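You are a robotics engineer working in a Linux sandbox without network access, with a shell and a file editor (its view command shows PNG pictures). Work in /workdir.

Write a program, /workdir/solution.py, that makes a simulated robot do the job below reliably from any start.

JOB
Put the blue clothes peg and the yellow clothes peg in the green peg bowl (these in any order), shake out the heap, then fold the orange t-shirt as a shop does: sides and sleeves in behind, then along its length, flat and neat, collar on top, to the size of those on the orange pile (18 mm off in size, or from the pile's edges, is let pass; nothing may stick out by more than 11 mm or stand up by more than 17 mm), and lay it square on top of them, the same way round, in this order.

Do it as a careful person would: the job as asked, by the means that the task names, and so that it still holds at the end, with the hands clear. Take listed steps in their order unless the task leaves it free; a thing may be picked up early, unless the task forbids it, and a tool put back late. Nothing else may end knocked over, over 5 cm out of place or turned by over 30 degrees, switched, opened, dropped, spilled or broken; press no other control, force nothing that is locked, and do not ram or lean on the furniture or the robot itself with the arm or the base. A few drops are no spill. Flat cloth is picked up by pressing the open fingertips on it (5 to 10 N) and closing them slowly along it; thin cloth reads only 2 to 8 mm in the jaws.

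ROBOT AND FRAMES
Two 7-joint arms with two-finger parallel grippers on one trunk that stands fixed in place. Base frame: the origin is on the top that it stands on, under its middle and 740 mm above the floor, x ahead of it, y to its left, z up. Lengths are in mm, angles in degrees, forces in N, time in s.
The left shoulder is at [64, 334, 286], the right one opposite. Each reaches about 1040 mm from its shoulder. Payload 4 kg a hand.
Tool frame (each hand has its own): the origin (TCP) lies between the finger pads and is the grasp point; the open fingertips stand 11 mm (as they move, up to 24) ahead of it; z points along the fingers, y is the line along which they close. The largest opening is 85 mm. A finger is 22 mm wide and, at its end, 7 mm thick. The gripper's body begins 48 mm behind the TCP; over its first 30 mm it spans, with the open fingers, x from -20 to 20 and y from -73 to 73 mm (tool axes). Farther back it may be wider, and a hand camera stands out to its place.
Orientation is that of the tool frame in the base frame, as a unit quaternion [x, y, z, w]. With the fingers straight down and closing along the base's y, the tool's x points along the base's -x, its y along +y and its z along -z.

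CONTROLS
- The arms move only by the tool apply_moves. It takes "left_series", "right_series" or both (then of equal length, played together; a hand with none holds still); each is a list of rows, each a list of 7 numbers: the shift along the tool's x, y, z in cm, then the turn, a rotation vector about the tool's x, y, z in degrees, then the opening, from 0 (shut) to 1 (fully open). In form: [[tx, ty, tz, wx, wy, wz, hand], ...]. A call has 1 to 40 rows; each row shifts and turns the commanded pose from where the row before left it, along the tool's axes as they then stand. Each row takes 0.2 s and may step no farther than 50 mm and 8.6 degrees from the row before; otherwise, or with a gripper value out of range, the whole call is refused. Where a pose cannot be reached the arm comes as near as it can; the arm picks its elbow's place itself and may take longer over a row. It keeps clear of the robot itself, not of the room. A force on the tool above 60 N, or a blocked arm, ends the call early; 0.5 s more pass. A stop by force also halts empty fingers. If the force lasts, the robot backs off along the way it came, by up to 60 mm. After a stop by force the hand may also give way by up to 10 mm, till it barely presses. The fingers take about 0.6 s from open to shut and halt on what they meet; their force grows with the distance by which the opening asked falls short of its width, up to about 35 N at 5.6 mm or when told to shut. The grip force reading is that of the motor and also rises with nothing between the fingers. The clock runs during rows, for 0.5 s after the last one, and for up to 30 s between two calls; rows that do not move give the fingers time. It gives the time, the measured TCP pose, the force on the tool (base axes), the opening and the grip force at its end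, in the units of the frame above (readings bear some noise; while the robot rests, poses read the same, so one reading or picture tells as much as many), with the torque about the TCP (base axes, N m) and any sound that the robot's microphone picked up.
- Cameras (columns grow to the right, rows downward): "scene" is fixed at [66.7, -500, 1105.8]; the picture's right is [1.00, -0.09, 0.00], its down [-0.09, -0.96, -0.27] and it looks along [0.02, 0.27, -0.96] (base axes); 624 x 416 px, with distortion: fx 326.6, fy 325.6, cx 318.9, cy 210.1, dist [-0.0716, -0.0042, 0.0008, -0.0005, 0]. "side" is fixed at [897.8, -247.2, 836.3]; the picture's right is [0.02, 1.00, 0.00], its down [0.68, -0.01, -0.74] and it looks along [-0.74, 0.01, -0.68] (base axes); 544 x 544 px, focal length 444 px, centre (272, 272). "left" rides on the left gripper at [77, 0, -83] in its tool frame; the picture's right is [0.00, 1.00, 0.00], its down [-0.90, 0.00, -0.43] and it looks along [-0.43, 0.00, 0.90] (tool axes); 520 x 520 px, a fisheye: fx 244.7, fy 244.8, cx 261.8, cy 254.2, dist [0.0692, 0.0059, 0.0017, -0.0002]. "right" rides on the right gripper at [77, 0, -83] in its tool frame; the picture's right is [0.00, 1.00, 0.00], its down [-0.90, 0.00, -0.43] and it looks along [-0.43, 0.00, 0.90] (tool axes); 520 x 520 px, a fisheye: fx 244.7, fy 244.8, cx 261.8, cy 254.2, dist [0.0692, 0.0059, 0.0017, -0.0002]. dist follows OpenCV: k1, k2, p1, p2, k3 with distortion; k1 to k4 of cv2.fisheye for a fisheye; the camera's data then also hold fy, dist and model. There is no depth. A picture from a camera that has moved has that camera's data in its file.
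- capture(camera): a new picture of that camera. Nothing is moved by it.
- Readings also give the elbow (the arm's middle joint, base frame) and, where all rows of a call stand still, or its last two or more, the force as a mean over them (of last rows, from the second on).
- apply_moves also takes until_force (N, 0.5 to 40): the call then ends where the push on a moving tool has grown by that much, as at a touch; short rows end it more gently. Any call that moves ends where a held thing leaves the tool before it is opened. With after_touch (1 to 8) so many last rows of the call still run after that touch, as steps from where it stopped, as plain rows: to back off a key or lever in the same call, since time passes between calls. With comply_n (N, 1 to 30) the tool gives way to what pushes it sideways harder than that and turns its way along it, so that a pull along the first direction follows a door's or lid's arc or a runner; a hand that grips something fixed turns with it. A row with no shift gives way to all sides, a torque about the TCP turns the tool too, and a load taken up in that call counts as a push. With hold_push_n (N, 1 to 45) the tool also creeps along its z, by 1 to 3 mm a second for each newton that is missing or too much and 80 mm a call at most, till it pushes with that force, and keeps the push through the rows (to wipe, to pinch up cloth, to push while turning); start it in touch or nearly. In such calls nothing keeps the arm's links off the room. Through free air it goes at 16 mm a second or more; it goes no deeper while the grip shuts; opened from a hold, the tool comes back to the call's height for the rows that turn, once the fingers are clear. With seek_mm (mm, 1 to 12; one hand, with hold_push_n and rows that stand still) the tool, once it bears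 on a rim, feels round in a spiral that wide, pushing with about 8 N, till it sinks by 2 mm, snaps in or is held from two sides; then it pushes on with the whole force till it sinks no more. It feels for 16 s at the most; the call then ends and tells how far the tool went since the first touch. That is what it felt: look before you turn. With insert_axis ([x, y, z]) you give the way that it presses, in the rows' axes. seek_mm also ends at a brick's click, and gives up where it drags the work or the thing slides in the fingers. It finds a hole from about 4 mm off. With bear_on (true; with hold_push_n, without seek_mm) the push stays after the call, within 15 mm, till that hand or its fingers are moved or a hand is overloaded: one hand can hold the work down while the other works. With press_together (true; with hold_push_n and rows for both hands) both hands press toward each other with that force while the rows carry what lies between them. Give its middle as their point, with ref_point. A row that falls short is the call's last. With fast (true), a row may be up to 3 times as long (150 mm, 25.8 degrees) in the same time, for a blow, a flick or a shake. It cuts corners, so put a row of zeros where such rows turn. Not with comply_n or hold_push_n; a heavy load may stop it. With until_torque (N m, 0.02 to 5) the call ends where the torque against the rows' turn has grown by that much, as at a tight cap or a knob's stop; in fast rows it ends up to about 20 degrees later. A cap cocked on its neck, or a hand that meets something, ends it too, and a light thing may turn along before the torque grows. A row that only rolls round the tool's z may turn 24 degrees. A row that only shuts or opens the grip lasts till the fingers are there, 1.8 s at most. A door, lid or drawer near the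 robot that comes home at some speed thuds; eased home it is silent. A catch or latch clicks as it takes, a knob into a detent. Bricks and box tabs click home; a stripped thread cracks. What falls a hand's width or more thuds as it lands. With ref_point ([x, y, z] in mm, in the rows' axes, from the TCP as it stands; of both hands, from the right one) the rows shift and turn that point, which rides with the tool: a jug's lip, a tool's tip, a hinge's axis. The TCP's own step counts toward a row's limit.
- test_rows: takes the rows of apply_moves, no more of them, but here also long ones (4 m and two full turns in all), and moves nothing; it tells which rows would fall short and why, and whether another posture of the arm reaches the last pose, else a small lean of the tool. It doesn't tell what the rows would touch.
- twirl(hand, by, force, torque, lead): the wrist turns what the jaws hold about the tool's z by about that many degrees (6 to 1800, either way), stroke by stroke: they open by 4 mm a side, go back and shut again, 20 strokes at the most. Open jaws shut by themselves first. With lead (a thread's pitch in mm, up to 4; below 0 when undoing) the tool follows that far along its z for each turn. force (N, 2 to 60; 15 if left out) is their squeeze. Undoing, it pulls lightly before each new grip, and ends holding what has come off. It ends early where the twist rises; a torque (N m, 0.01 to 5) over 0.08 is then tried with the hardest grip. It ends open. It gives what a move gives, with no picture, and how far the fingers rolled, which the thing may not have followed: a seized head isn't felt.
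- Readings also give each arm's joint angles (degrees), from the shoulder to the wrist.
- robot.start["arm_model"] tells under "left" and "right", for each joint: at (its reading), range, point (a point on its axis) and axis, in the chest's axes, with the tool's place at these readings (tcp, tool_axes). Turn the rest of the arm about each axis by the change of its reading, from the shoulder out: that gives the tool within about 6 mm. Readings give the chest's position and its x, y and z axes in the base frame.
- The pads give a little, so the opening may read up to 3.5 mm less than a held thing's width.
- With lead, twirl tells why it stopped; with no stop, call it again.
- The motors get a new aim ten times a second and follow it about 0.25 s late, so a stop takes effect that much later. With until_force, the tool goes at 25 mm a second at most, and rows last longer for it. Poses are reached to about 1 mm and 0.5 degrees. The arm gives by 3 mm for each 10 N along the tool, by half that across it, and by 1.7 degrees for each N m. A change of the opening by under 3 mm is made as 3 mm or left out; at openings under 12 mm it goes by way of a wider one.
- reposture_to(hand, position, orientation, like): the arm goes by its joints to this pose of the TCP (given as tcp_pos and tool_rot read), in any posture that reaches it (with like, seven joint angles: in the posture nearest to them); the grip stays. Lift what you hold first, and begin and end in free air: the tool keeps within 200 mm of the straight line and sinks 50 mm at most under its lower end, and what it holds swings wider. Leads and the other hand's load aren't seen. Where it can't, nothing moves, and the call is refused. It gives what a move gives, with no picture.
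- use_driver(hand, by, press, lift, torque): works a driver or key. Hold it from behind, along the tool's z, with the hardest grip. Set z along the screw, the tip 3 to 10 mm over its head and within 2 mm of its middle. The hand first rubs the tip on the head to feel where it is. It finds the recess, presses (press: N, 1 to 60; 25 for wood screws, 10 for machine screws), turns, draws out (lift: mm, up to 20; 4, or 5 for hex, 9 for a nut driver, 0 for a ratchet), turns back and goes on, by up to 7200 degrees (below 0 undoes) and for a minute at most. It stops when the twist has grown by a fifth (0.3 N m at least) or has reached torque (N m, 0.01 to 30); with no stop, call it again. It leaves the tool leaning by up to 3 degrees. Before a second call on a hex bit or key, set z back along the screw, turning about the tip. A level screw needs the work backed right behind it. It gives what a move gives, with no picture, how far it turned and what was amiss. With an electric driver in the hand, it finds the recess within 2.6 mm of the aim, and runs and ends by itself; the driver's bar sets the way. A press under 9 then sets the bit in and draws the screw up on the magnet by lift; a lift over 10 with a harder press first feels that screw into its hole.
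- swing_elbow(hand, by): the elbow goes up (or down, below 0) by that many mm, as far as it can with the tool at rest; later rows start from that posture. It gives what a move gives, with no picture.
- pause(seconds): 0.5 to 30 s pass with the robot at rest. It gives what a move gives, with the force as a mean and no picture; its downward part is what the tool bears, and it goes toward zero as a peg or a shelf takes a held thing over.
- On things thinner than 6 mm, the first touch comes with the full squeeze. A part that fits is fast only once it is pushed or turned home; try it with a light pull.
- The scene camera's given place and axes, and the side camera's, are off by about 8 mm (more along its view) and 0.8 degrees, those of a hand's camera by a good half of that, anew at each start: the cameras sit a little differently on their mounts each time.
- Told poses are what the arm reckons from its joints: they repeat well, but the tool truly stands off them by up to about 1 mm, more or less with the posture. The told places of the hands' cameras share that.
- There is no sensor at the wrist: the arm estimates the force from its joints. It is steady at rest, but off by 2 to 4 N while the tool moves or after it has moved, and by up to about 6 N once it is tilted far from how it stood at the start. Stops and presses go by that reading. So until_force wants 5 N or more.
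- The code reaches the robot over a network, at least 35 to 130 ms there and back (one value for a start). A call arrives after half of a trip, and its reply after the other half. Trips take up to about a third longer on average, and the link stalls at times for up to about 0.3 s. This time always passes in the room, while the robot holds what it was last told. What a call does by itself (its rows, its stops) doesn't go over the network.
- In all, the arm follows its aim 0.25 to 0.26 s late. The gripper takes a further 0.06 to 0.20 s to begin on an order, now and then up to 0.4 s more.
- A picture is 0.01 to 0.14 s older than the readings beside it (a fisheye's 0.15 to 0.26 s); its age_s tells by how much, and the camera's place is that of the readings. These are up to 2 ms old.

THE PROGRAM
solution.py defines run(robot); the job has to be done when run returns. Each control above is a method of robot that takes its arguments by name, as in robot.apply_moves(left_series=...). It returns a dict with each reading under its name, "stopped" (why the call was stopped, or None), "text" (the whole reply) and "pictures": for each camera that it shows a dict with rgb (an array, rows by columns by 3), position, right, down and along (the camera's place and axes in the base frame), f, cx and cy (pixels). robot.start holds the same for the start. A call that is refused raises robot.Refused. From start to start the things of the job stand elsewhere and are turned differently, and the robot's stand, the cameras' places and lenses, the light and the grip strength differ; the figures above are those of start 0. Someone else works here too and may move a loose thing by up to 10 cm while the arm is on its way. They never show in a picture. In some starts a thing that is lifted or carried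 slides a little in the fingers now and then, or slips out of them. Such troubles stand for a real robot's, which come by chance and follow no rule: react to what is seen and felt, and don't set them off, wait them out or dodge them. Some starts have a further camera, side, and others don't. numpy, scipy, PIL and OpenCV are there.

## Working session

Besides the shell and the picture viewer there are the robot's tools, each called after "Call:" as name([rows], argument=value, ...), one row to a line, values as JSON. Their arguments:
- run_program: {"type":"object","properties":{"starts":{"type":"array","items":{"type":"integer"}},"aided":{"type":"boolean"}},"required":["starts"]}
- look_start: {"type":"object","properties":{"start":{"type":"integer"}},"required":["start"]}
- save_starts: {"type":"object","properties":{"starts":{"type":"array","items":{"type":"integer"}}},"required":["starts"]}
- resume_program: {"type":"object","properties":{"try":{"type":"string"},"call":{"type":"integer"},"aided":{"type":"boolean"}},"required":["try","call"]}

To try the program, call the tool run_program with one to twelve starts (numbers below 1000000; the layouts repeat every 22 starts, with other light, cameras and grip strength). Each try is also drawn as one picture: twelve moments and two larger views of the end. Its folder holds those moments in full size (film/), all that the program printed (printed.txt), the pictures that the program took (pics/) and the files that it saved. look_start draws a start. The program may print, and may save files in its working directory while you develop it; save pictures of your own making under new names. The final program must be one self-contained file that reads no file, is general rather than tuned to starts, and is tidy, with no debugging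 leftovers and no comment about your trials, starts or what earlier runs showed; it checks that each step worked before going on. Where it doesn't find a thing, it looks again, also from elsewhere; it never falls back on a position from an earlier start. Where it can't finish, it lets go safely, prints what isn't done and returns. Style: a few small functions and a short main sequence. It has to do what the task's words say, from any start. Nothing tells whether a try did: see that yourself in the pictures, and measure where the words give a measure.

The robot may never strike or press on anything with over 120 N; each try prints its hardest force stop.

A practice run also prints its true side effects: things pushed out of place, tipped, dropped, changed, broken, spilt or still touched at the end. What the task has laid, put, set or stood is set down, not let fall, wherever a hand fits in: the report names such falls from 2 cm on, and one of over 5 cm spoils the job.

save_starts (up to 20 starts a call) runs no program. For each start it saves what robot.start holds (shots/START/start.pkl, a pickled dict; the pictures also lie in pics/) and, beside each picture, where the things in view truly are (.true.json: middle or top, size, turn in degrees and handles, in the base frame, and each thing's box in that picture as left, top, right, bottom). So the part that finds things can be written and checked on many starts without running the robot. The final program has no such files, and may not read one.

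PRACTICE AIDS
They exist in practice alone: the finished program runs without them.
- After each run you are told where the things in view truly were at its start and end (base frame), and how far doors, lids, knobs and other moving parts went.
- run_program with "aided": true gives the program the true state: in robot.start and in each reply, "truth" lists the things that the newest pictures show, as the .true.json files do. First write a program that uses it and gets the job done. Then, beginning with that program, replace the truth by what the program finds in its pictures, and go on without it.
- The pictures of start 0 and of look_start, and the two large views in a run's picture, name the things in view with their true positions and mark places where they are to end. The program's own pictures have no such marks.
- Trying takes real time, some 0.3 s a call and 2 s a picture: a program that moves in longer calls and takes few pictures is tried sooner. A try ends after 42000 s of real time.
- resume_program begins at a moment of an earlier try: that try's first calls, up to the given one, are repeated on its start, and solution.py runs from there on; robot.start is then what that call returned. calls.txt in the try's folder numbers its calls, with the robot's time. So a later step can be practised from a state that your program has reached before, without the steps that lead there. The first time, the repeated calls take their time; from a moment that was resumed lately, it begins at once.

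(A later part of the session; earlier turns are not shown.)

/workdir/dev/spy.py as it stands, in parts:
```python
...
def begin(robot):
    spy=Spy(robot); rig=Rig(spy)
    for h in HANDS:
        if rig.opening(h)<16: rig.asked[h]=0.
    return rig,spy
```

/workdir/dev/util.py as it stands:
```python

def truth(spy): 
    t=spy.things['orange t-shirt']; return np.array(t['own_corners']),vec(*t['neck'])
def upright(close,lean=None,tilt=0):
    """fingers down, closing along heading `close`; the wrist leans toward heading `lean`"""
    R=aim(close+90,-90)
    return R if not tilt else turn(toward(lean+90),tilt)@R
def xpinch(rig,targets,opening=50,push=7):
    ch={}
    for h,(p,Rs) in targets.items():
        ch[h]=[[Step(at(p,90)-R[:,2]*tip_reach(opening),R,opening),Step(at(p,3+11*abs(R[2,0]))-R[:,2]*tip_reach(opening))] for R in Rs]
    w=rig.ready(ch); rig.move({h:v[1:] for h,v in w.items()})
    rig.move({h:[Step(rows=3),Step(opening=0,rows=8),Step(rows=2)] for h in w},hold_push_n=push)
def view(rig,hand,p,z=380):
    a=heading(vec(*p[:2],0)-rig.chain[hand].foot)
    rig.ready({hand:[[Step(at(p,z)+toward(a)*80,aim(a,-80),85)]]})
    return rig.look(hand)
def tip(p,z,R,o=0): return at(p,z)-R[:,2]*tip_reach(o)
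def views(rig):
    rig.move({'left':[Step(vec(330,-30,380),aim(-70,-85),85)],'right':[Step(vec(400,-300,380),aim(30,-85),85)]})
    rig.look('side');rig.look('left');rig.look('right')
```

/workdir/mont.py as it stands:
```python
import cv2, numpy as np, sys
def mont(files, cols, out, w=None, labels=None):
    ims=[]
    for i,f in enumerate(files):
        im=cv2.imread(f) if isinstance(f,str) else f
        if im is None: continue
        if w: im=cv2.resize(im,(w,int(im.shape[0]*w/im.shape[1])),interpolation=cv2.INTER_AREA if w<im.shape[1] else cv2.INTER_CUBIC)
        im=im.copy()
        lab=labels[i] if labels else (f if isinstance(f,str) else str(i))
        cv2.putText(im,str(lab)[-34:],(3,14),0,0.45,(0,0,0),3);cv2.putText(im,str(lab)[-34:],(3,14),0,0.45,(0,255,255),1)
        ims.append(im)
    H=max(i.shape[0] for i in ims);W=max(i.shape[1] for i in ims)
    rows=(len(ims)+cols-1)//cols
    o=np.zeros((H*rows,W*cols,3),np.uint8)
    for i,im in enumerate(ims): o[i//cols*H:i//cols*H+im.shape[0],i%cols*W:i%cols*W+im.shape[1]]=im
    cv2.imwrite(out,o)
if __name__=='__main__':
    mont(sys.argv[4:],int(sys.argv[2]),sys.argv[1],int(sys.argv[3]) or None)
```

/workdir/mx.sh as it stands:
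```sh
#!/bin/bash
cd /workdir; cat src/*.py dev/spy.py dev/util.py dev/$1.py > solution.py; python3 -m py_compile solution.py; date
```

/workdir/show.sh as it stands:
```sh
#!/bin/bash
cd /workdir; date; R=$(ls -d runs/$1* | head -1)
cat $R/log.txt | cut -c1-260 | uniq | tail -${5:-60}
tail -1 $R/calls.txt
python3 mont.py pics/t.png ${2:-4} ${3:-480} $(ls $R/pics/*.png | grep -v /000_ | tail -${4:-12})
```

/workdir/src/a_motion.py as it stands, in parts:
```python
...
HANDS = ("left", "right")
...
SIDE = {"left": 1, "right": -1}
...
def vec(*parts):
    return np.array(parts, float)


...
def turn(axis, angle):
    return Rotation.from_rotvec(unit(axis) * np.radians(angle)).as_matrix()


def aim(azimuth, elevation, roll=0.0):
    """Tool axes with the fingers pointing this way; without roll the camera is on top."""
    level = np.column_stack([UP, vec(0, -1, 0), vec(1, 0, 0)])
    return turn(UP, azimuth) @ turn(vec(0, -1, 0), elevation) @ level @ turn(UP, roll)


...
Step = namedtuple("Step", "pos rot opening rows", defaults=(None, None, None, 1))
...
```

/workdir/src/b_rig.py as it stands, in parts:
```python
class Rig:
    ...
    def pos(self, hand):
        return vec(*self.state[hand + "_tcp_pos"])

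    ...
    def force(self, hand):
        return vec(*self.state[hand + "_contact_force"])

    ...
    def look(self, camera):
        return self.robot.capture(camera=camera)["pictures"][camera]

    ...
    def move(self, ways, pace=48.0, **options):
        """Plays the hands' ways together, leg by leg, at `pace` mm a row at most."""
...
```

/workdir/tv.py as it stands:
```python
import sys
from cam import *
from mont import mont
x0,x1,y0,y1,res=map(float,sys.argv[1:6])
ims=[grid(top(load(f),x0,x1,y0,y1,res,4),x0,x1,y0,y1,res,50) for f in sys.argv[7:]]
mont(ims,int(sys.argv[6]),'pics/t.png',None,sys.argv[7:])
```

View /workdir/pics/t.png

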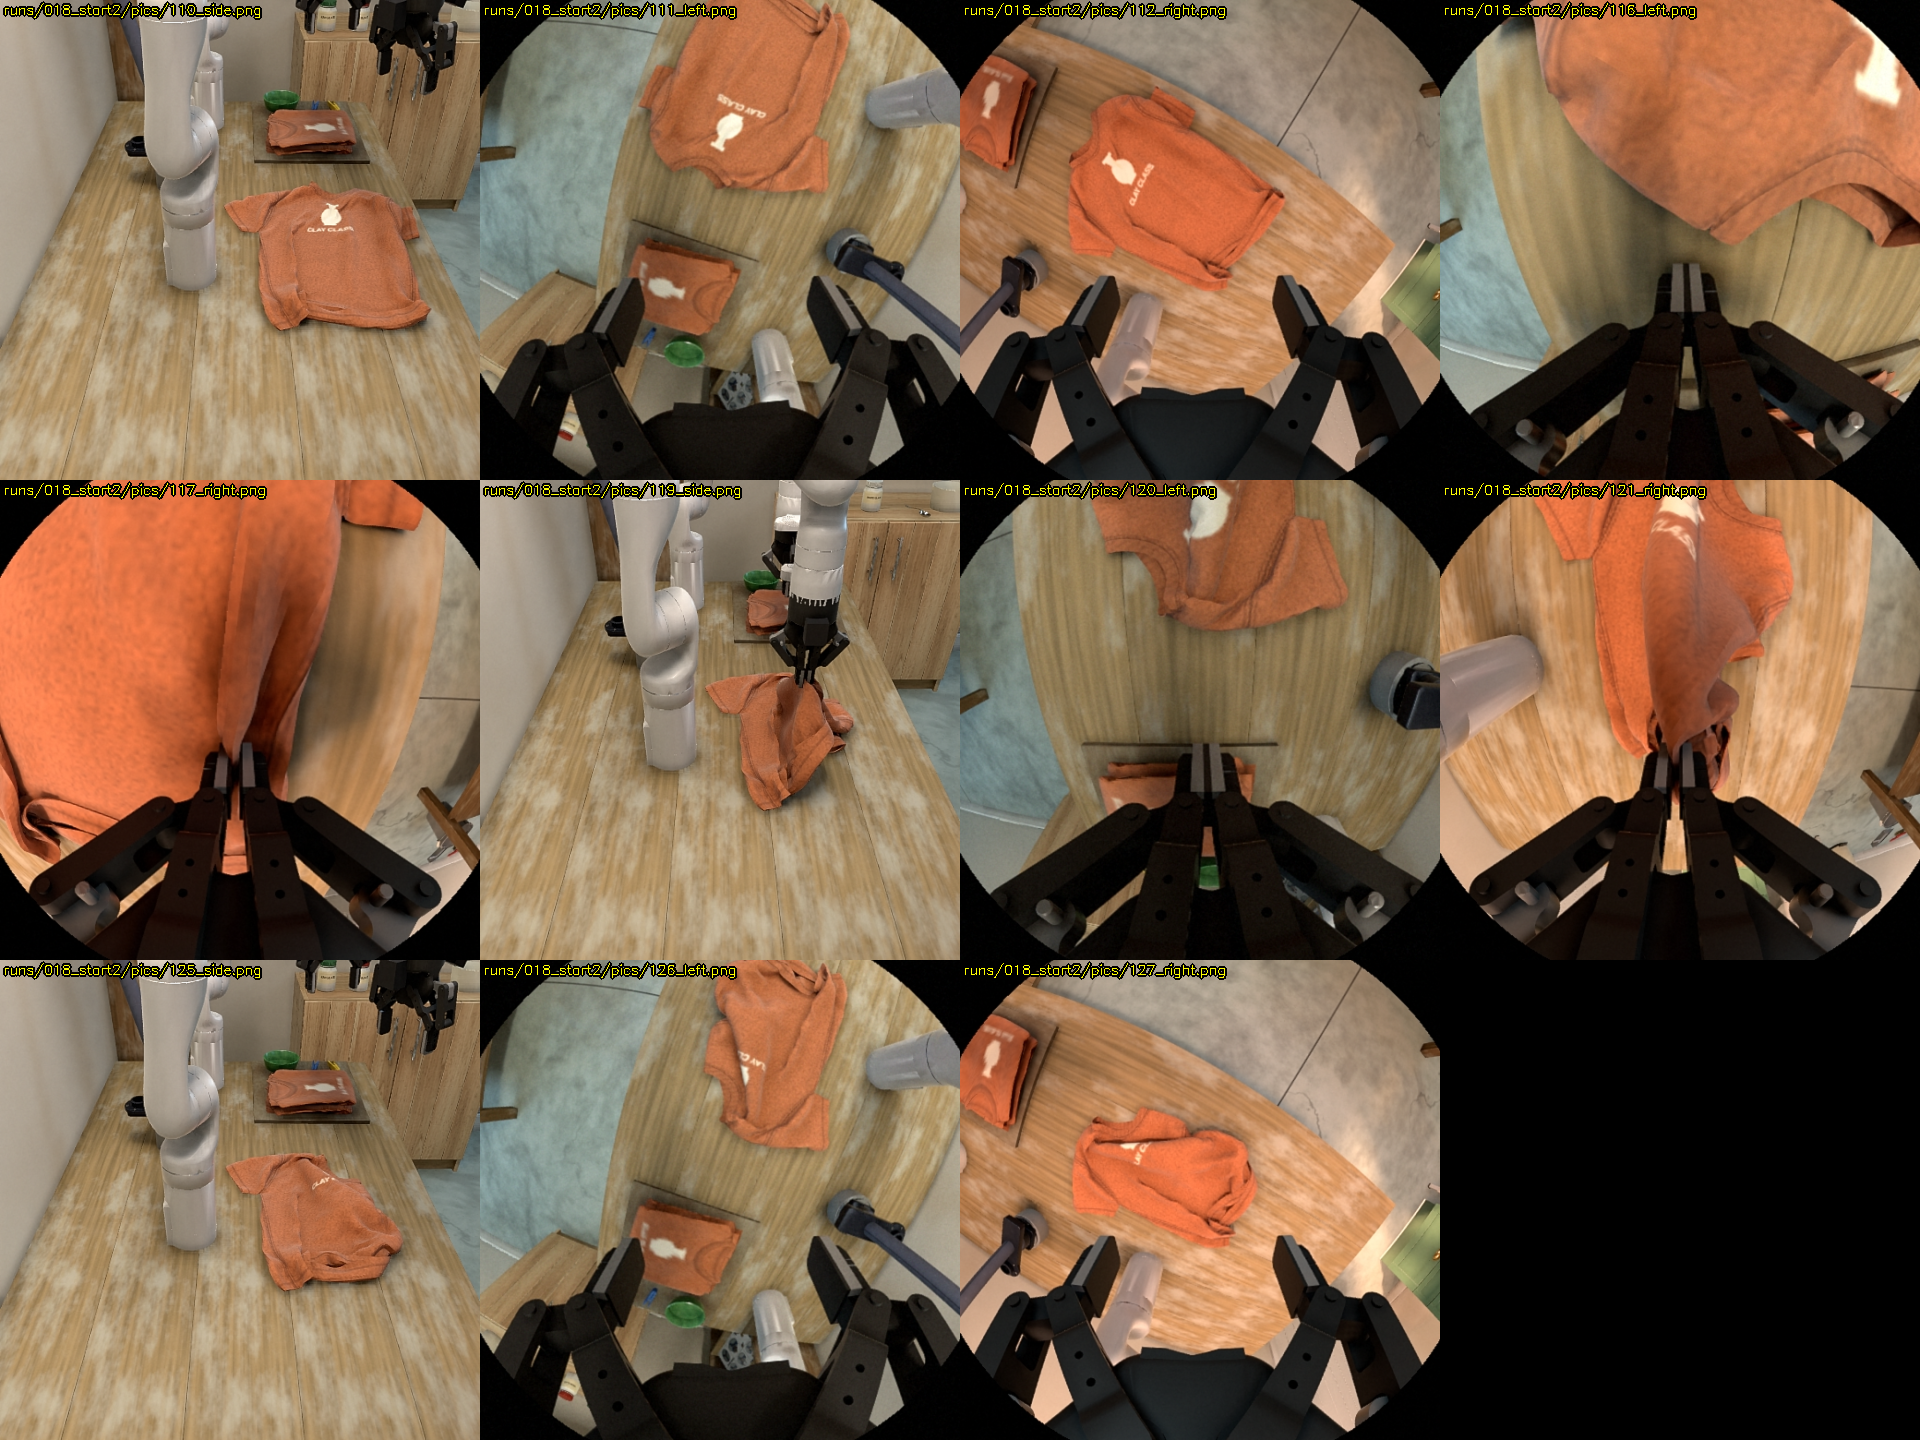

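```bash
cd /workdir && ./py tv.py 50 600 -560 60 0.8 2 runs/018*/pics/111_left.png runs/018*/pics/112_right.png
```

```text
(no output)
```

View /workdir/pics/t.png

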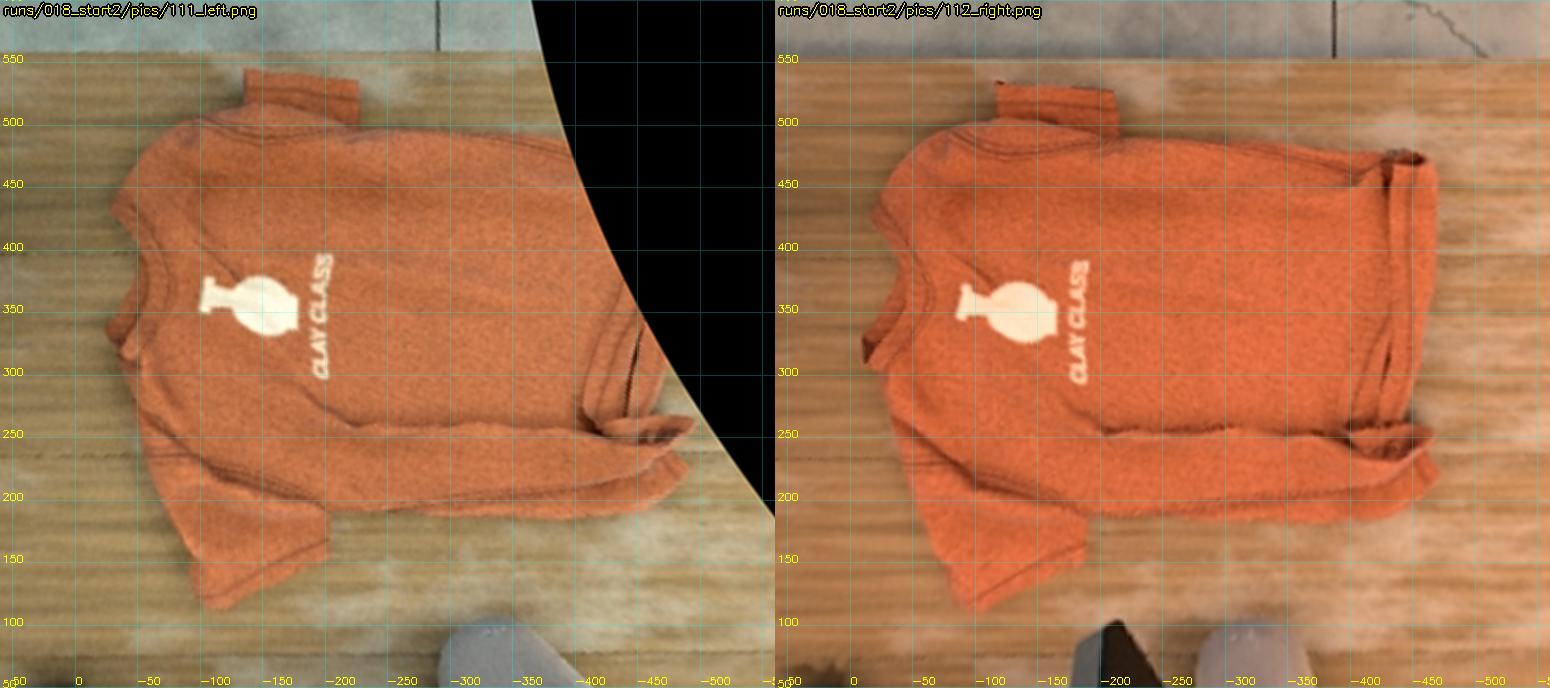

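```bash
cd /workdir && cat >> dev/util.py <<'E'
def qpinch(rig,P,Rs,o=40,z=-0.5):
    rig.move({h:[Step(tip(P[h],60,Rs[h],o),Rs[h],o),Step(tip(P[h],z+9,Rs[h],o)),Step(tip(P[h],z,Rs[h],o),rows=2),Step(rows=1),Step(tip(P[h],z,Rs[h],0),opening=0,rows=4),Step(rows=1)] for h in P})
E
cat > dev/e9.py <<'E'
def run(robot):
    rig,spy=begin(robot)
    P={'left':(228,-70),'right':(478,-75)}
    Rs={'left':aim(0,-90),'right':aim(-30,-90)}
    rig.move({'right':[Step(vec(490,-150,300))],'left':[Step(vec(240,0,300))]})
    qpinch(rig,P,Rs)
    rig.look('left');rig.look('right')
    TL=turn(vec(-1,0.2,0),45)@Rs['left'];TR=turn(vec(0,-1,0),25)@aim(0,-90)
    rig.move({'left':[Step(vec(215,-300,330),TL),Step(vec(205,-300,540))],'right':[Step(vec(475,-300,330),TR),Step(vec(480,-300,540))]})
    rig.look('side')
    for k in range(4):
        if rig.force('left')[0]-rig.force('right')[0]>8: break
        rig.move({'left':[Step(rig.pos('left')-vec(6,0,0))],'right':[Step(rig.pos('right')+vec(6,0,0))]})
    p={h:rig.pos(h) for h in HANDS}
    rig.move({h:[Step(p[h]+vec(0,80,40)),Step(),Step(p[h]),Step(),Step(p[h]+vec(0,80,40)),Step(),Step(p[h]),Step(rows=4)] for h in HANDS},pace=140)
    rig.look('side');rig.look('left');rig.look('right')
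    rig.move({'left':[Step(vec(p['left'][0],-400,460)),Step(vec(p['left'][0],30,60),Rs['left']),Step(vec(p['left'][0],60,28)),Step(opening=40),Step(vec(p['left'][0],60,128))],
              'right':[Step(vec(p['right'][0],-400,460)),Step(vec(p['right'][0],30,60),aim(0,-90)),Step(vec(p['right'][0],60,28)),Step(opening=40),Step(vec(p['right'][0],60,128))]})
    rig.move({'right':[Step(vec(480,-300,300))]})
    views(rig)
E
./mx.sh e9
```

```text
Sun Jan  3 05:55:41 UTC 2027
```

Call:
resume_program(try="018_start2", call=77, aided=true)

```text
start 2: the program ran to its end; ended at 189 s after 17 calls; force stops 0; side effects: pile board was pushed out of place; picture: runs/019_start2/film.png
truly, at the start (base frame, mm): blue clothes peg middle [363.0, 19.0, 20.0], turned 83.0 degrees; green peg bowl middle [260.0, 8.0, 32.0], turned -84.0 degrees; yellow clothes peg middle [423.0, 24.0, 20.0], turned 107.0 degrees; orange t-shirt middle [141.0, -650.0, 35.0], its own corners (two of the hem, then the upper outer ends) [[221.0, -653.0, 2.0], [145.0, -674.0, 2.0], [122.0, -551.0, 1.0], [203.0, -721.0, 3.0]], the middle of its top edge [47.0, -601.0, 2.0], 18% lying open; folded orange t-shirt middle [344.0, -175.0, 43.0], turned 96.0 degrees; folded orange t-shirt middle [340.0, -182.0, 22.0], turned 93.0 degrees; shirt board middle [333.0, -109.0, 6.0], turned 95.0 degrees
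truly, at the end (base frame, mm): blue clothes peg middle [381.0, 414.0, 20.0], turned 78.0 degrees; green peg bowl middle [278.0, 410.0, 32.0], turned -89.0 degrees; yellow clothes peg middle [441.0, 413.0, 20.0], turned 102.0 degrees; orange t-shirt middle [350.0, -110.0, 4.0], its own corners (two of the hem, then the upper outer ends) [[180.0, -351.0, 10.0], [491.0, -358.0, 8.0], [569.0, -25.0, -48.0], [171.0, -3.0, 1.0]], the middle of its top edge [372.0, 88.0, 2.0], 88% lying open; folded orange t-shirt middle [346.0, 221.0, 43.0], turned 91.0 degrees; folded orange t-shirt middle [340.0, 215.0, 22.0], turned 88.0 degrees
```

```bash
cd /workdir && ./show.sh 019 4 480 11 30
```

```text
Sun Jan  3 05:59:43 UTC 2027
      T [[242,-468,3],[455,-442,19],[531,-137,5],[124,-92,4]] neck [389,-48,2] open 0.75 top 42.0
1 [158|1] apply   L[241,1,300] o85.2 F[0,0,-1] q[48,7,-14,100,1,68,8] R[490,-151,302] o85.2 F[0,0,2] q[-3,23,-37,84,14,72,-5]
2 [169|81] apply   L[228,-73,27] o3.1 F[2,-1,7] q[68,40,1,109,-2,30,-65] R[477,-75,27] o2.8 F[0,-4,8] q[22,46,-14,97,16,39,-74]
      T [[243,-460,4],[458,-432,19],[531,-137,1],[118,-92,1]] neck [385,-39,3] open 0.75 top 42.0
3 [169|82] captu left 
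4 [169|83] captu right 
5 [172|111] apply   L[206,-302,535] o3.1 F[2,0,-1] q[57,23,-16,53,-17,67,-69] R[480,-299,539] o2.8 F[-2,-1,0] q[-11,0,-17,69,3,86,-5]
      T [[206,-351,116],[461,-339,100],[528,-341,399],[153,-270,450]] neck [374,-287,502] open 0.14 top 536.0
6 [172|112] captu side 
      T [[205,-359,117],[463,-344,100],[532,-340,399],[155,-271,449]] neck [374,-287,502] open 0.14 top 536.0
7 [173|117] apply   L[201,-302,535] o3.1 F[4,1,0] q[58,22,-16,54,-16,66,-69] R[486,-298,538] o2.8 F[-5,-1,0] q[-10,1,-17,68,3,87,-6]
      T [[208,-363,118],[451,-330,92],[539,-337,397],[151,-271,449]] neck [375,-287,506] open 0.13 top 535.0
8 [176|140] apply   L[201,-302,536] o3.1 F[4,1,-1] q[57,22,-17,54,-16,66,-69] R[486,-300,537] o2.8 F[-4,0,0] q[-11,1,-17,68,3,86,-5]
      T [[211,-375,121],[459,-329,89],[518,-336,394],[156,-270,450]] neck [376,-288,506] open 0.13 top 534.0
9 [176|141] captu side 
      T [[210,-364,119],[455,-322,89],[514,-336,394],[155,-269,450]] neck [376,-288,506] open 0.13 top 534.0
10 [176|142] captu left 
      T [[209,-354,119],[452,-316,89],[512,-338,395],[155,-270,450]] neck [376,-288,506] open 0.13 top 534.0
11 [176|143] captu right 
      T [[208,-345,118],[449,-309,89],[513,-341,396],[155,-271,448]] neck [376,-288,506] open 0.14 top 534.0
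12 [182|182] apply   L[198,58,127] o40.0 F[0,1,-1] q[58,16,-6,127,2,36,-65] R[489,63,127] o40.0 F[1,-1,1] q[31,48,-23,71,19,65,-55]
      T [[180,-351,10],[491,-358,8],[569,-25,-48],[171,-3,1]] neck [372,88,2] open 0.88 top 25.0
13 [185|184] apply   R[479,-299,300] o40.0 F[0,0,2] q[-16,18,-27,88,8,76,-12]
14 [188|186] apply   L[330,-31,380] o85.2 F[1,1,-2] q[41,16,-16,75,3,85,14] R[399,-300,380] o84.9 F[0,0,1] q[-26,2,-29,92,-1,82,27]
15 [188|187] captu side 
16 [188|187] captu left 
17 [188|188] captu right 
94 188.5 s capture
```

View /workdir/pics/t.png

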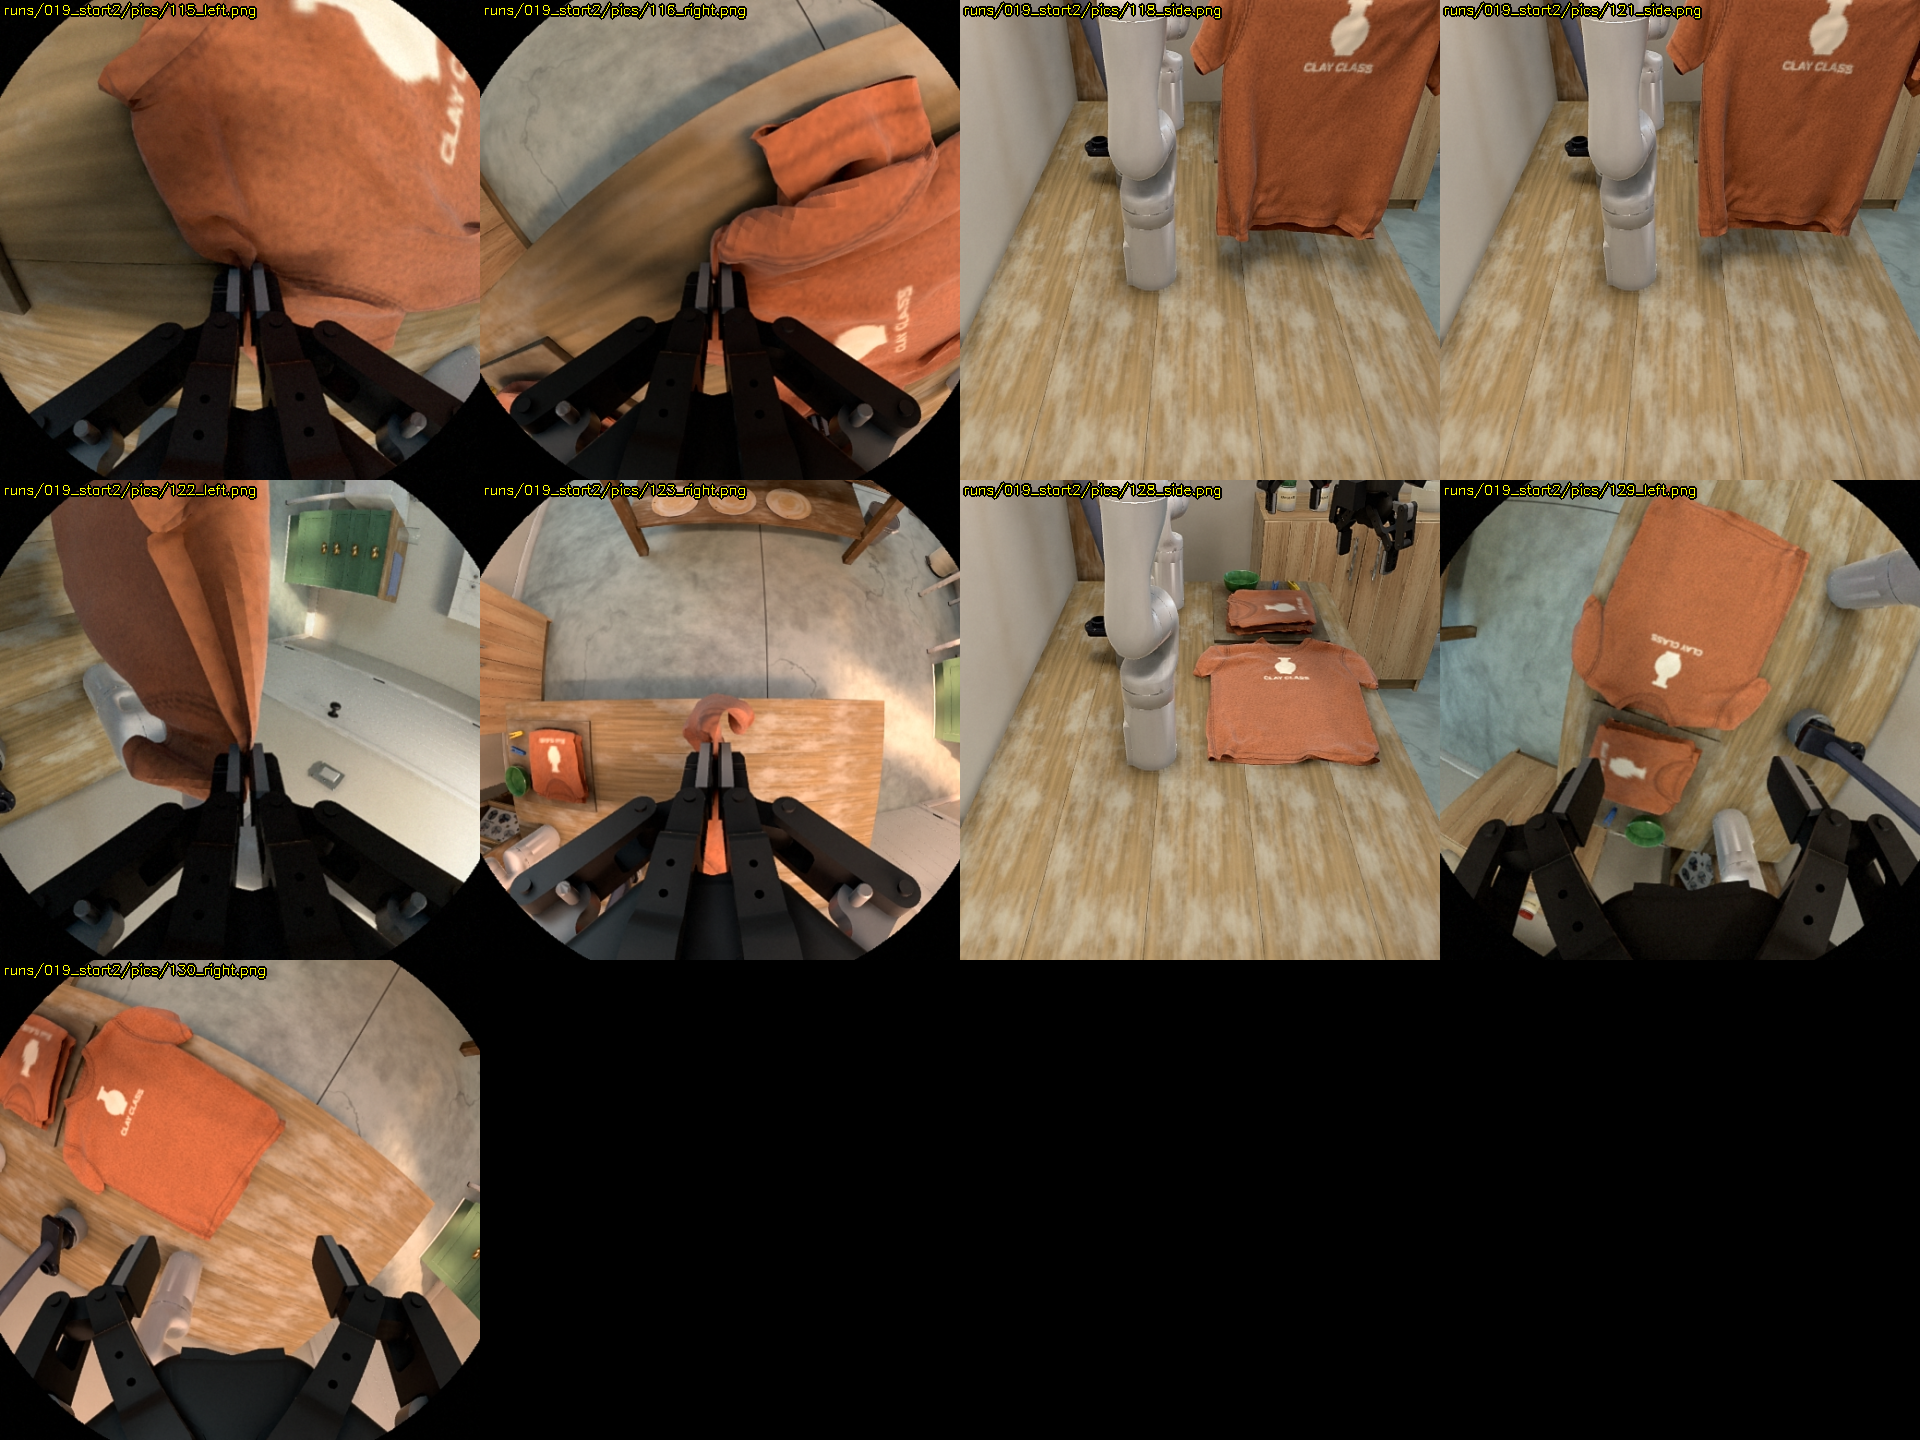

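```bash
cd /workdir && ./py tv.py 80 620 -430 170 0.75 2 runs/019*/pics/129_left.png runs/019*/pics/130_right.png
```

```text
(no output)
```

View /workdir/pics/t.png

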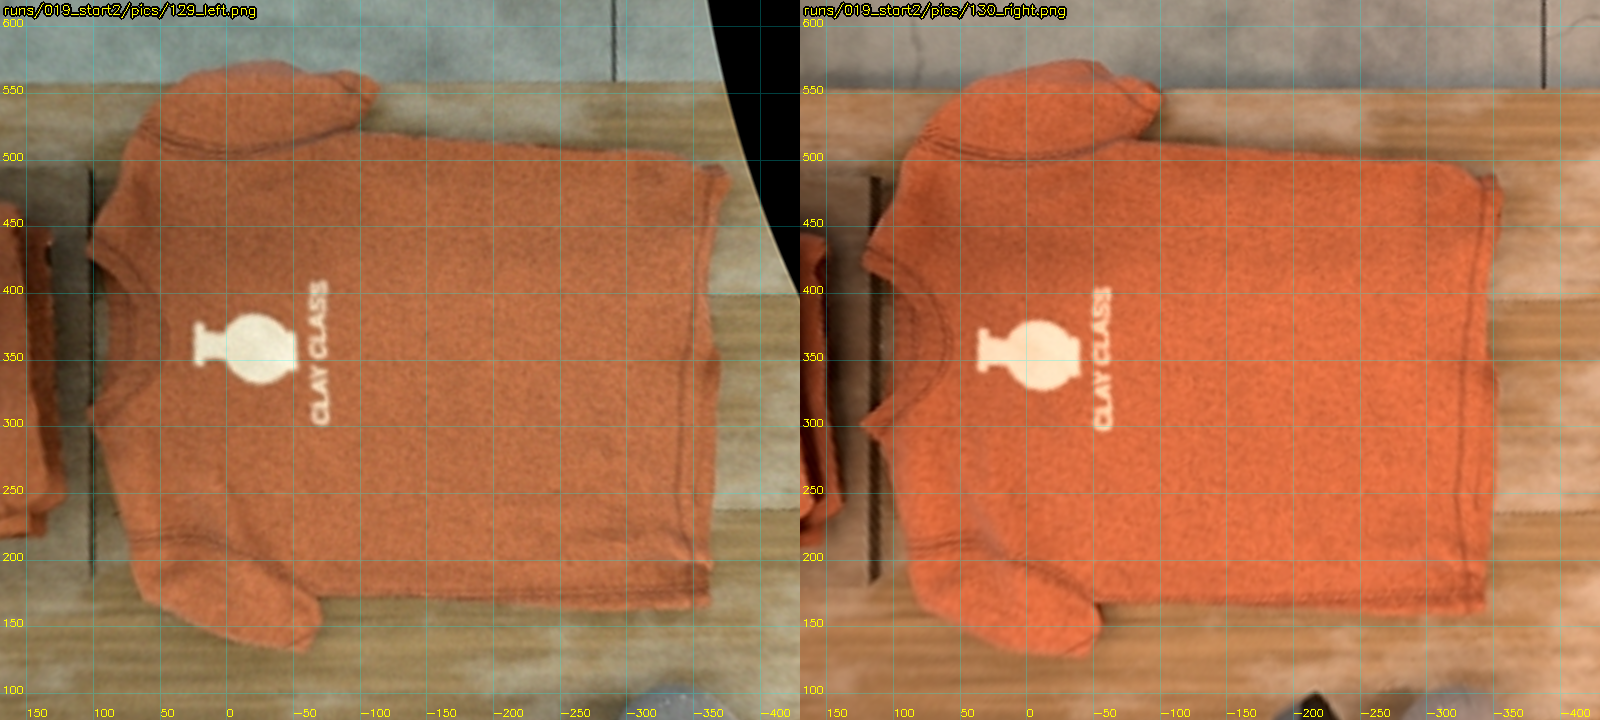

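```bash
cd /workdir && cat > dev/e9.py <<'E'
def tuck(rig,P,Rs,s,H=175):
    qpinch(rig,P,Rs)
    rig.move({h:[Step(tip(vec(*P[h])+(s*(H-10),0),H,Rs[h]))] for h in HANDS})
    rig.look('side');rig.look('left');rig.look('right')
    rig.move({h:[Step(tip(vec(*P[h])+(s*20,0),4,Rs[h])),Step(opening=40),Step(tip(vec(*P[h])+(s*20,0),60,Rs[h]))] for h in HANDS},pace=30)
    views(rig)
def run(robot):
    rig,spy=begin(robot)
    tuck(rig,{'left':(466,66),'right':(437,-335)},{'left':aim(-90,-90),'right':aim(90,-90)},-1)
    tuck(rig,{'left':(260,70),'right':(231,-335)},{'left':aim(-90,-90),'right':turn(vec(0,1,0),17)@aim(90,-90)},1)
E
./mx.sh e9
```

```text
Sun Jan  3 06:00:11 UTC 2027
```

Call:
resume_program(try="019_start2", call=94, aided=true)

```text
start 2: the program ran to its end; ended at 230 s after 20 calls; force stops 0; side effects: pile board was pushed out of place; picture: runs/020_start2/film.png
truly, at the start (base frame, mm): blue clothes peg middle [363.0, 19.0, 20.0], turned 83.0 degrees; green peg bowl middle [260.0, 8.0, 32.0], turned -84.0 degrees; yellow clothes peg middle [423.0, 24.0, 20.0], turned 107.0 degrees; orange t-shirt middle [141.0, -650.0, 35.0], its own corners (two of the hem, then the upper outer ends) [[221.0, -653.0, 2.0], [145.0, -674.0, 2.0], [122.0, -551.0, 1.0], [203.0, -721.0, 3.0]], the middle of its top edge [47.0, -601.0, 2.0], 18% lying open; folded orange t-shirt middle [344.0, -175.0, 43.0], turned 96.0 degrees; folded orange t-shirt middle [340.0, -182.0, 22.0], turned 93.0 degrees; shirt board middle [333.0, -109.0, 6.0], turned 95.0 degrees
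truly, at the end (base frame, mm): blue clothes peg middle [381.0, 414.0, 20.0], turned 78.0 degrees; green peg bowl middle [278.0, 410.0, 32.0], turned -89.0 degrees; yellow clothes peg middle [441.0, 413.0, 20.0], turned 102.0 degrees; orange t-shirt middle [346.0, -107.0, 10.0], its own corners (two of the hem, then the upper outer ends) [[270.0, -357.0, 2.0], [378.0, -361.0, 2.0], [358.0, -11.0, 1.0], [333.0, 25.0, 1.0]], the middle of its top edge [375.0, 97.0, 2.0], 50% lying open; folded orange t-shirt middle [346.0, 221.0, 43.0], turned 91.0 degrees; folded orange t-shirt middle [340.0, 215.0, 22.0], turned 88.0 degrees
```

```bash
cd /workdir && ./show.sh 020 3 480 12 30
```

```text
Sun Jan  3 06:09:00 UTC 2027
      T [[189,-354,12],[475,-356,15],[571,-9,-43],[172,-1,1]] neck [390,87,2] open 0.85 top 29.0
2 [200|111] apply   L[300,65,197] o4.0 F[1,0,0] q[33,15,-18,112,6,54,36] R[272,-336,197] o2.8 F[0,-2,0] q[-48,-5,-42,133,-4,51,99]
      T [[185,-353,11],[294,-357,137],[342,0,29],[172,-1,1]] neck [300,88,95] open 0.35 top 187.0
3 [200|112] captu side 
      T [[184,-353,11],[295,-357,137],[343,1,29],[172,-1,1]] neck [307,88,95] open 0.35 top 187.0
4 [200|113] captu left 
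      T [[184,-353,11],[295,-357,137],[345,1,30],[172,-1,1]] neck [310,88,95] open 0.36 top 187.0
5 [200|114] captu right 
      T [[184,-353,11],[295,-357,137],[348,1,31],[172,-1,1]] neck [310,88,96] open 0.36 top 187.0
6 [204|145] apply   L[447,67,84] o40.0 F[1,1,1] q[25,38,-14,99,12,44,46] R[416,-334,84] o40.0 F[-1,-1,-1] q[-22,30,-29,121,26,35,65]
      T [[185,-353,11],[378,-361,2],[358,-10,1],[172,-1,1]] neck [381,89,5] open 0.66 top 32.0
7 [206|147] apply   L[329,-30,378] o85.2 F[1,1,-1] q[40,16,-17,76,4,84,14] R[400,-301,380] o84.9 F[1,-1,2] q[-26,1,-29,92,-2,82,28]
8 [206|147] captu side 
9 [206|148] captu left 
10 [206|148] captu right 
11 [222|259] apply   L[260,69,26] o3.7 F[1,-1,7] q[45,34,-9,128,17,18,21] R[236,-334,27] o2.5 F[-3,1,16] q[-16,36,-20,140,26,26,62]
      T [[200,-356,16],[378,-361,2],[358,-10,1],[173,2,1]] neck [367,90,3] open 0.65 top 32.0
12 [224|278] apply   L[425,70,198] o3.7 F[-1,0,-1] q[22,26,-19,95,10,60,46] R[405,-336,195] o2.5 F[0,-1,1] q[-17,27,-23,99,9,74,81]
      T [[389,-359,147],[378,-361,2],[358,-11,1],[365,34,64]] neck [415,95,71] open 0.22 top 190.0
13 [224|279] captu side 
      T [[389,-359,147],[378,-361,2],[358,-11,1],[366,34,64]] neck [415,95,71] open 0.22 top 190.0
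14 [224|279] captu left 
      T [[389,-359,147],[378,-361,2],[358,-11,1],[366,34,63]] neck [416,95,71] open 0.22 top 190.0
15 [224|280] captu right 
16 [227|305] apply   L[280,69,84] o40.3 F[1,0,0] q[37,27,-17,124,14,31,26] R[257,-335,84] o40.3 F[0,-2,1] q[-19,26,-22,134,14,40,75]
      T [[270,-357,2],[378,-361,2],[358,-11,1],[333,25,1]] neck [375,97,2] open 0.5 top 39.0
17 [230|307] apply   L[331,-30,380] o85.2 F[1,-1,-1] q[38,16,-19,75,4,85,14] R[401,-301,379] o84.9 F[0,0,1] q[-18,1,-22,92,-2,82,27]
18 [230|308] captu side 
19 [230|308] captu left 
20 [230|309] captu right 
114 229.7 s capture
```

View /workdir/pics/t.png

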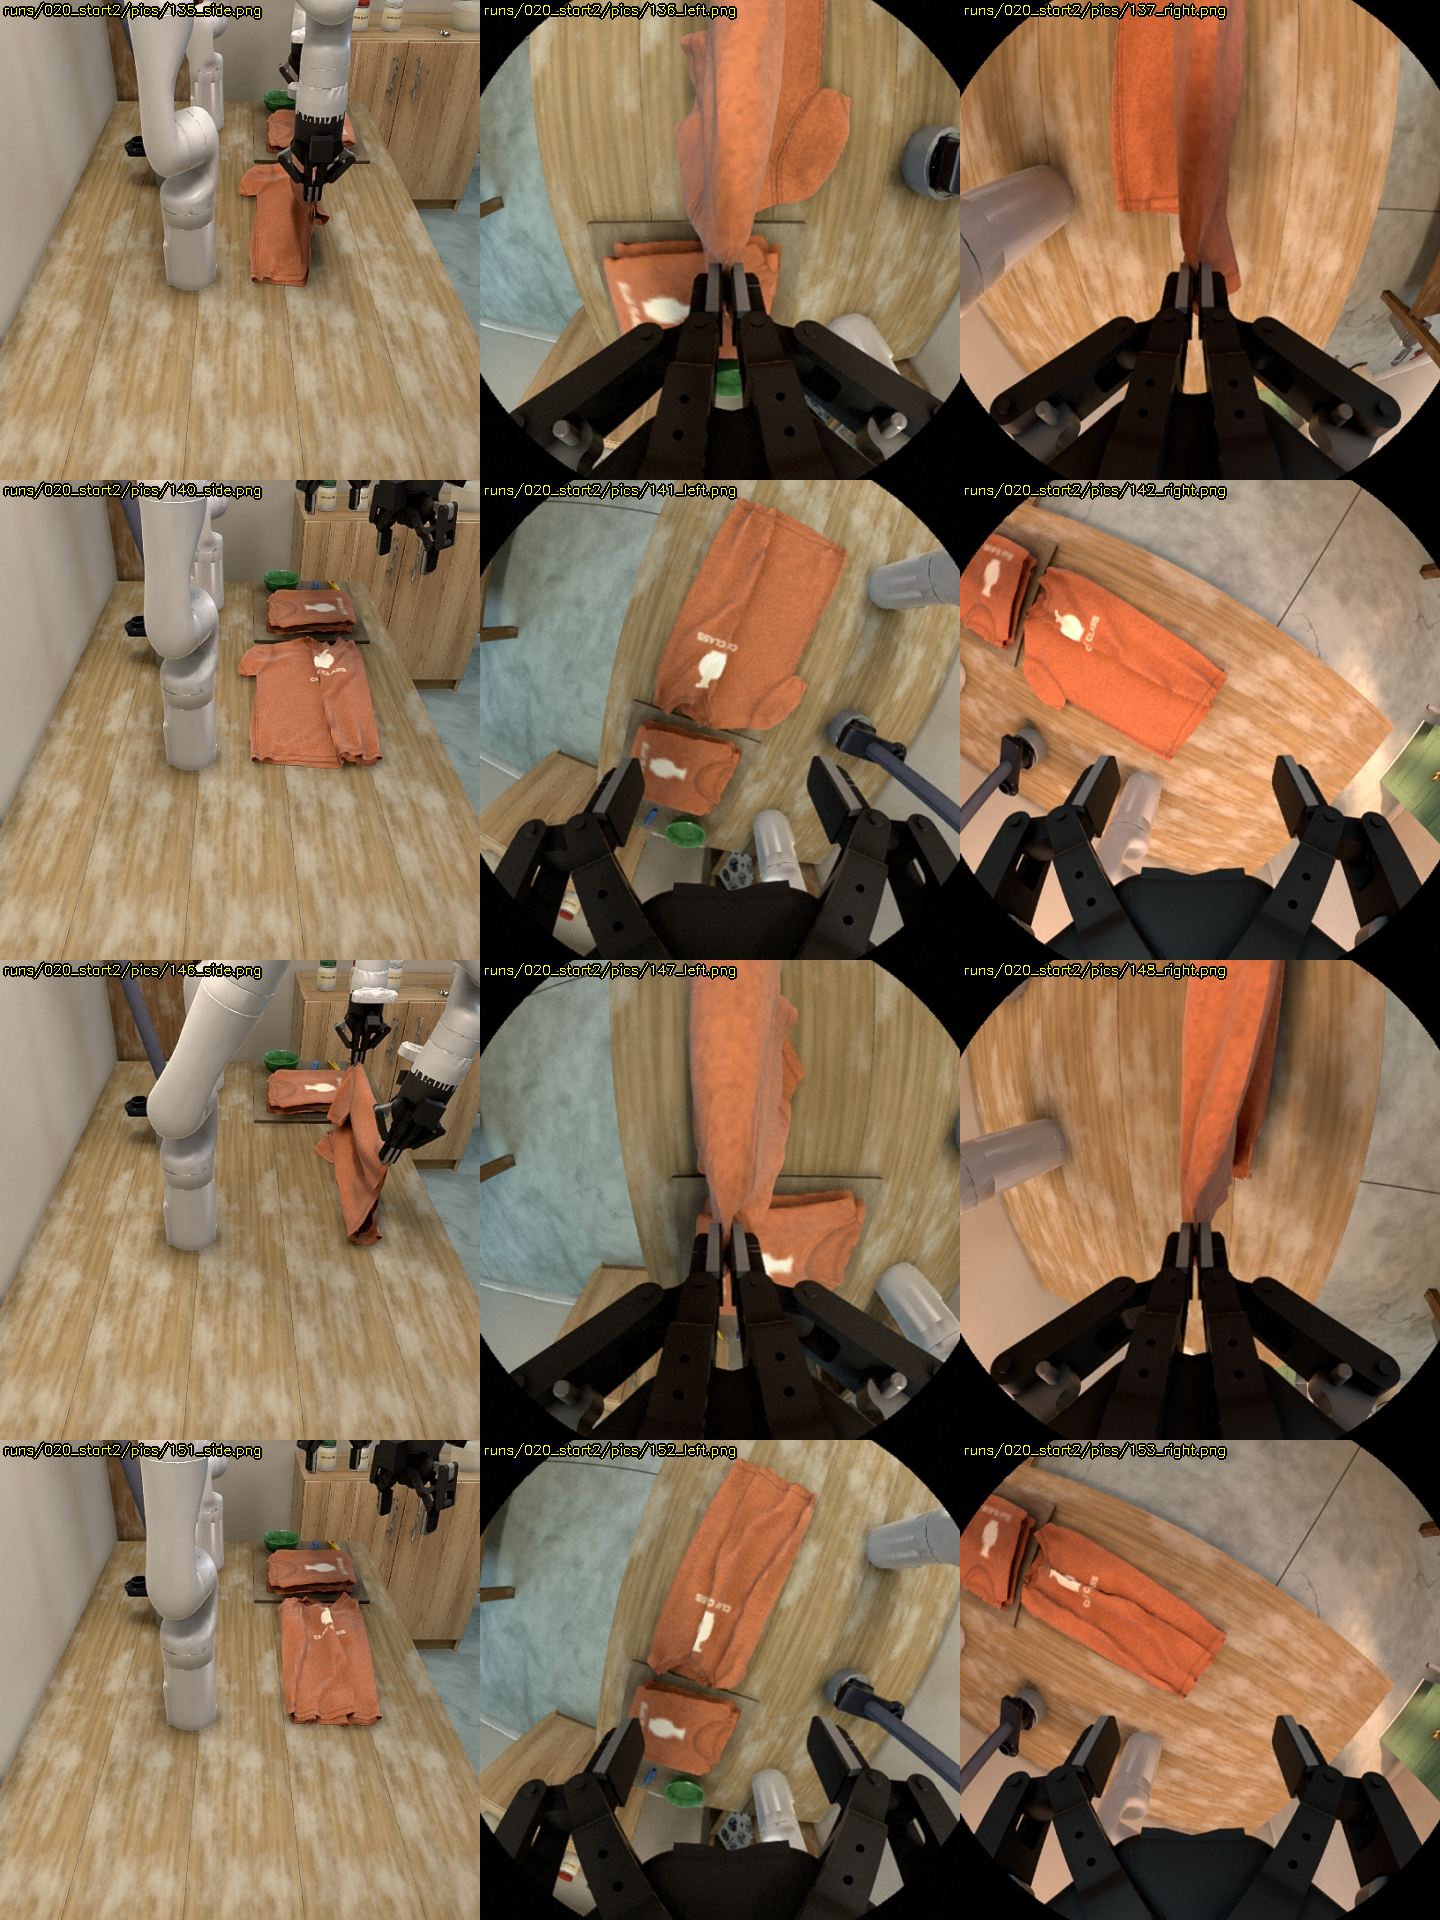

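```bash
cd /workdir && cat > dev/e9.py <<'E'
def tuck(rig,P,Rs,s,H=175,o=40,rows=1):
    z=0
    rig.move({h:[Step(tip(P[h],60,Rs[h],o),Rs[h],o)] for h in P})
    rig.move({h:[Step(tip(P[h],z+9,Rs[h],o)),Step(tip(P[h],z,Rs[h],o),rows=2)] for h in P})
    rig.move({h:[Step(tip(P[h],z,Rs[h],0),opening=0,rows=rows),Step(rows=2)] for h in P})
    rig.move({h:[Step(tip(vec(*P[h])+(s*(H-10),SIDE[h]*2),H,Rs[h])),Step(tip(vec(*P[h])+(0,SIDE[h]*2),25,Rs[h])),Step(tip(vec(*P[h])+(-s*12,SIDE[h]*2),5,Rs[h]),rows=2)] for h in HANDS},pace=40)
    rig.move({h:[Step(opening=40),Step(tip(vec(*P[h])+(-s*20,0),60,Rs[h]))] for h in HANDS})
    views(rig)
def run(robot):
    rig,spy=begin(robot)
    tuck(rig,{'left':(466,66),'right':(437,-335)},{'left':aim(-90,-90),'right':aim(90,-90)},-1)
    tuck(rig,{'left':(280,70),'right':(251,-335)},{'left':aim(-90,-90),'right':turn(vec(0,1,0),12)@aim(90,-90)},1,rows=2)
E
./mx.sh e9
```

```text
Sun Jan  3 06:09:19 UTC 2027
```

Call:
resume_program(try="019_start2", call=94, aided=true)

```text
start 2: the program ran to its end; ended at 219 s after 18 calls; force stops 0; side effects: pile board was pushed out of place; picture: runs/021_start2/film.png
truly, at the start (base frame, mm): blue clothes peg middle [363.0, 19.0, 20.0], turned 83.0 degrees; green peg bowl middle [260.0, 8.0, 32.0], turned -84.0 degrees; yellow clothes peg middle [423.0, 24.0, 20.0], turned 107.0 degrees; orange t-shirt middle [141.0, -650.0, 35.0], its own corners (two of the hem, then the upper outer ends) [[221.0, -653.0, 2.0], [145.0, -674.0, 2.0], [122.0, -551.0, 1.0], [203.0, -721.0, 3.0]], the middle of its top edge [47.0, -601.0, 2.0], 18% lying open; folded orange t-shirt middle [344.0, -175.0, 43.0], turned 96.0 degrees; folded orange t-shirt middle [340.0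, -182.0, 22.0], turned 93.0 degrees; shirt board middle [333.0, -109.0, 6.0], turned 95.0 degrees
truly, at the end (base frame, mm): blue clothes peg middle [381.0, 414.0, 20.0], turned 78.0 degrees; green peg bowl middle [278.0, 410.0, 32.0], turned -89.0 degrees; yellow clothes peg middle [441.0, 413.0, 20.0], turned 102.0 degrees; orange t-shirt middle [356.0, -107.0, 7.0], its own corners (two of the hem, then the upper outer ends) [[294.0, -353.0, 2.0], [398.0, -354.0, 2.0], [332.0, -4.0, 1.0], [397.0, 28.0, 6.0]], the middle of its top edge [378.0, 94.0, 2.0], 54% lying open; folded orange t-shirt middle [346.0, 221.0, 43.0], turned 91.0 degrees; folded orange t-shirt middle [340.0, 215.0, 22.0], turned 88.0 degrees
```

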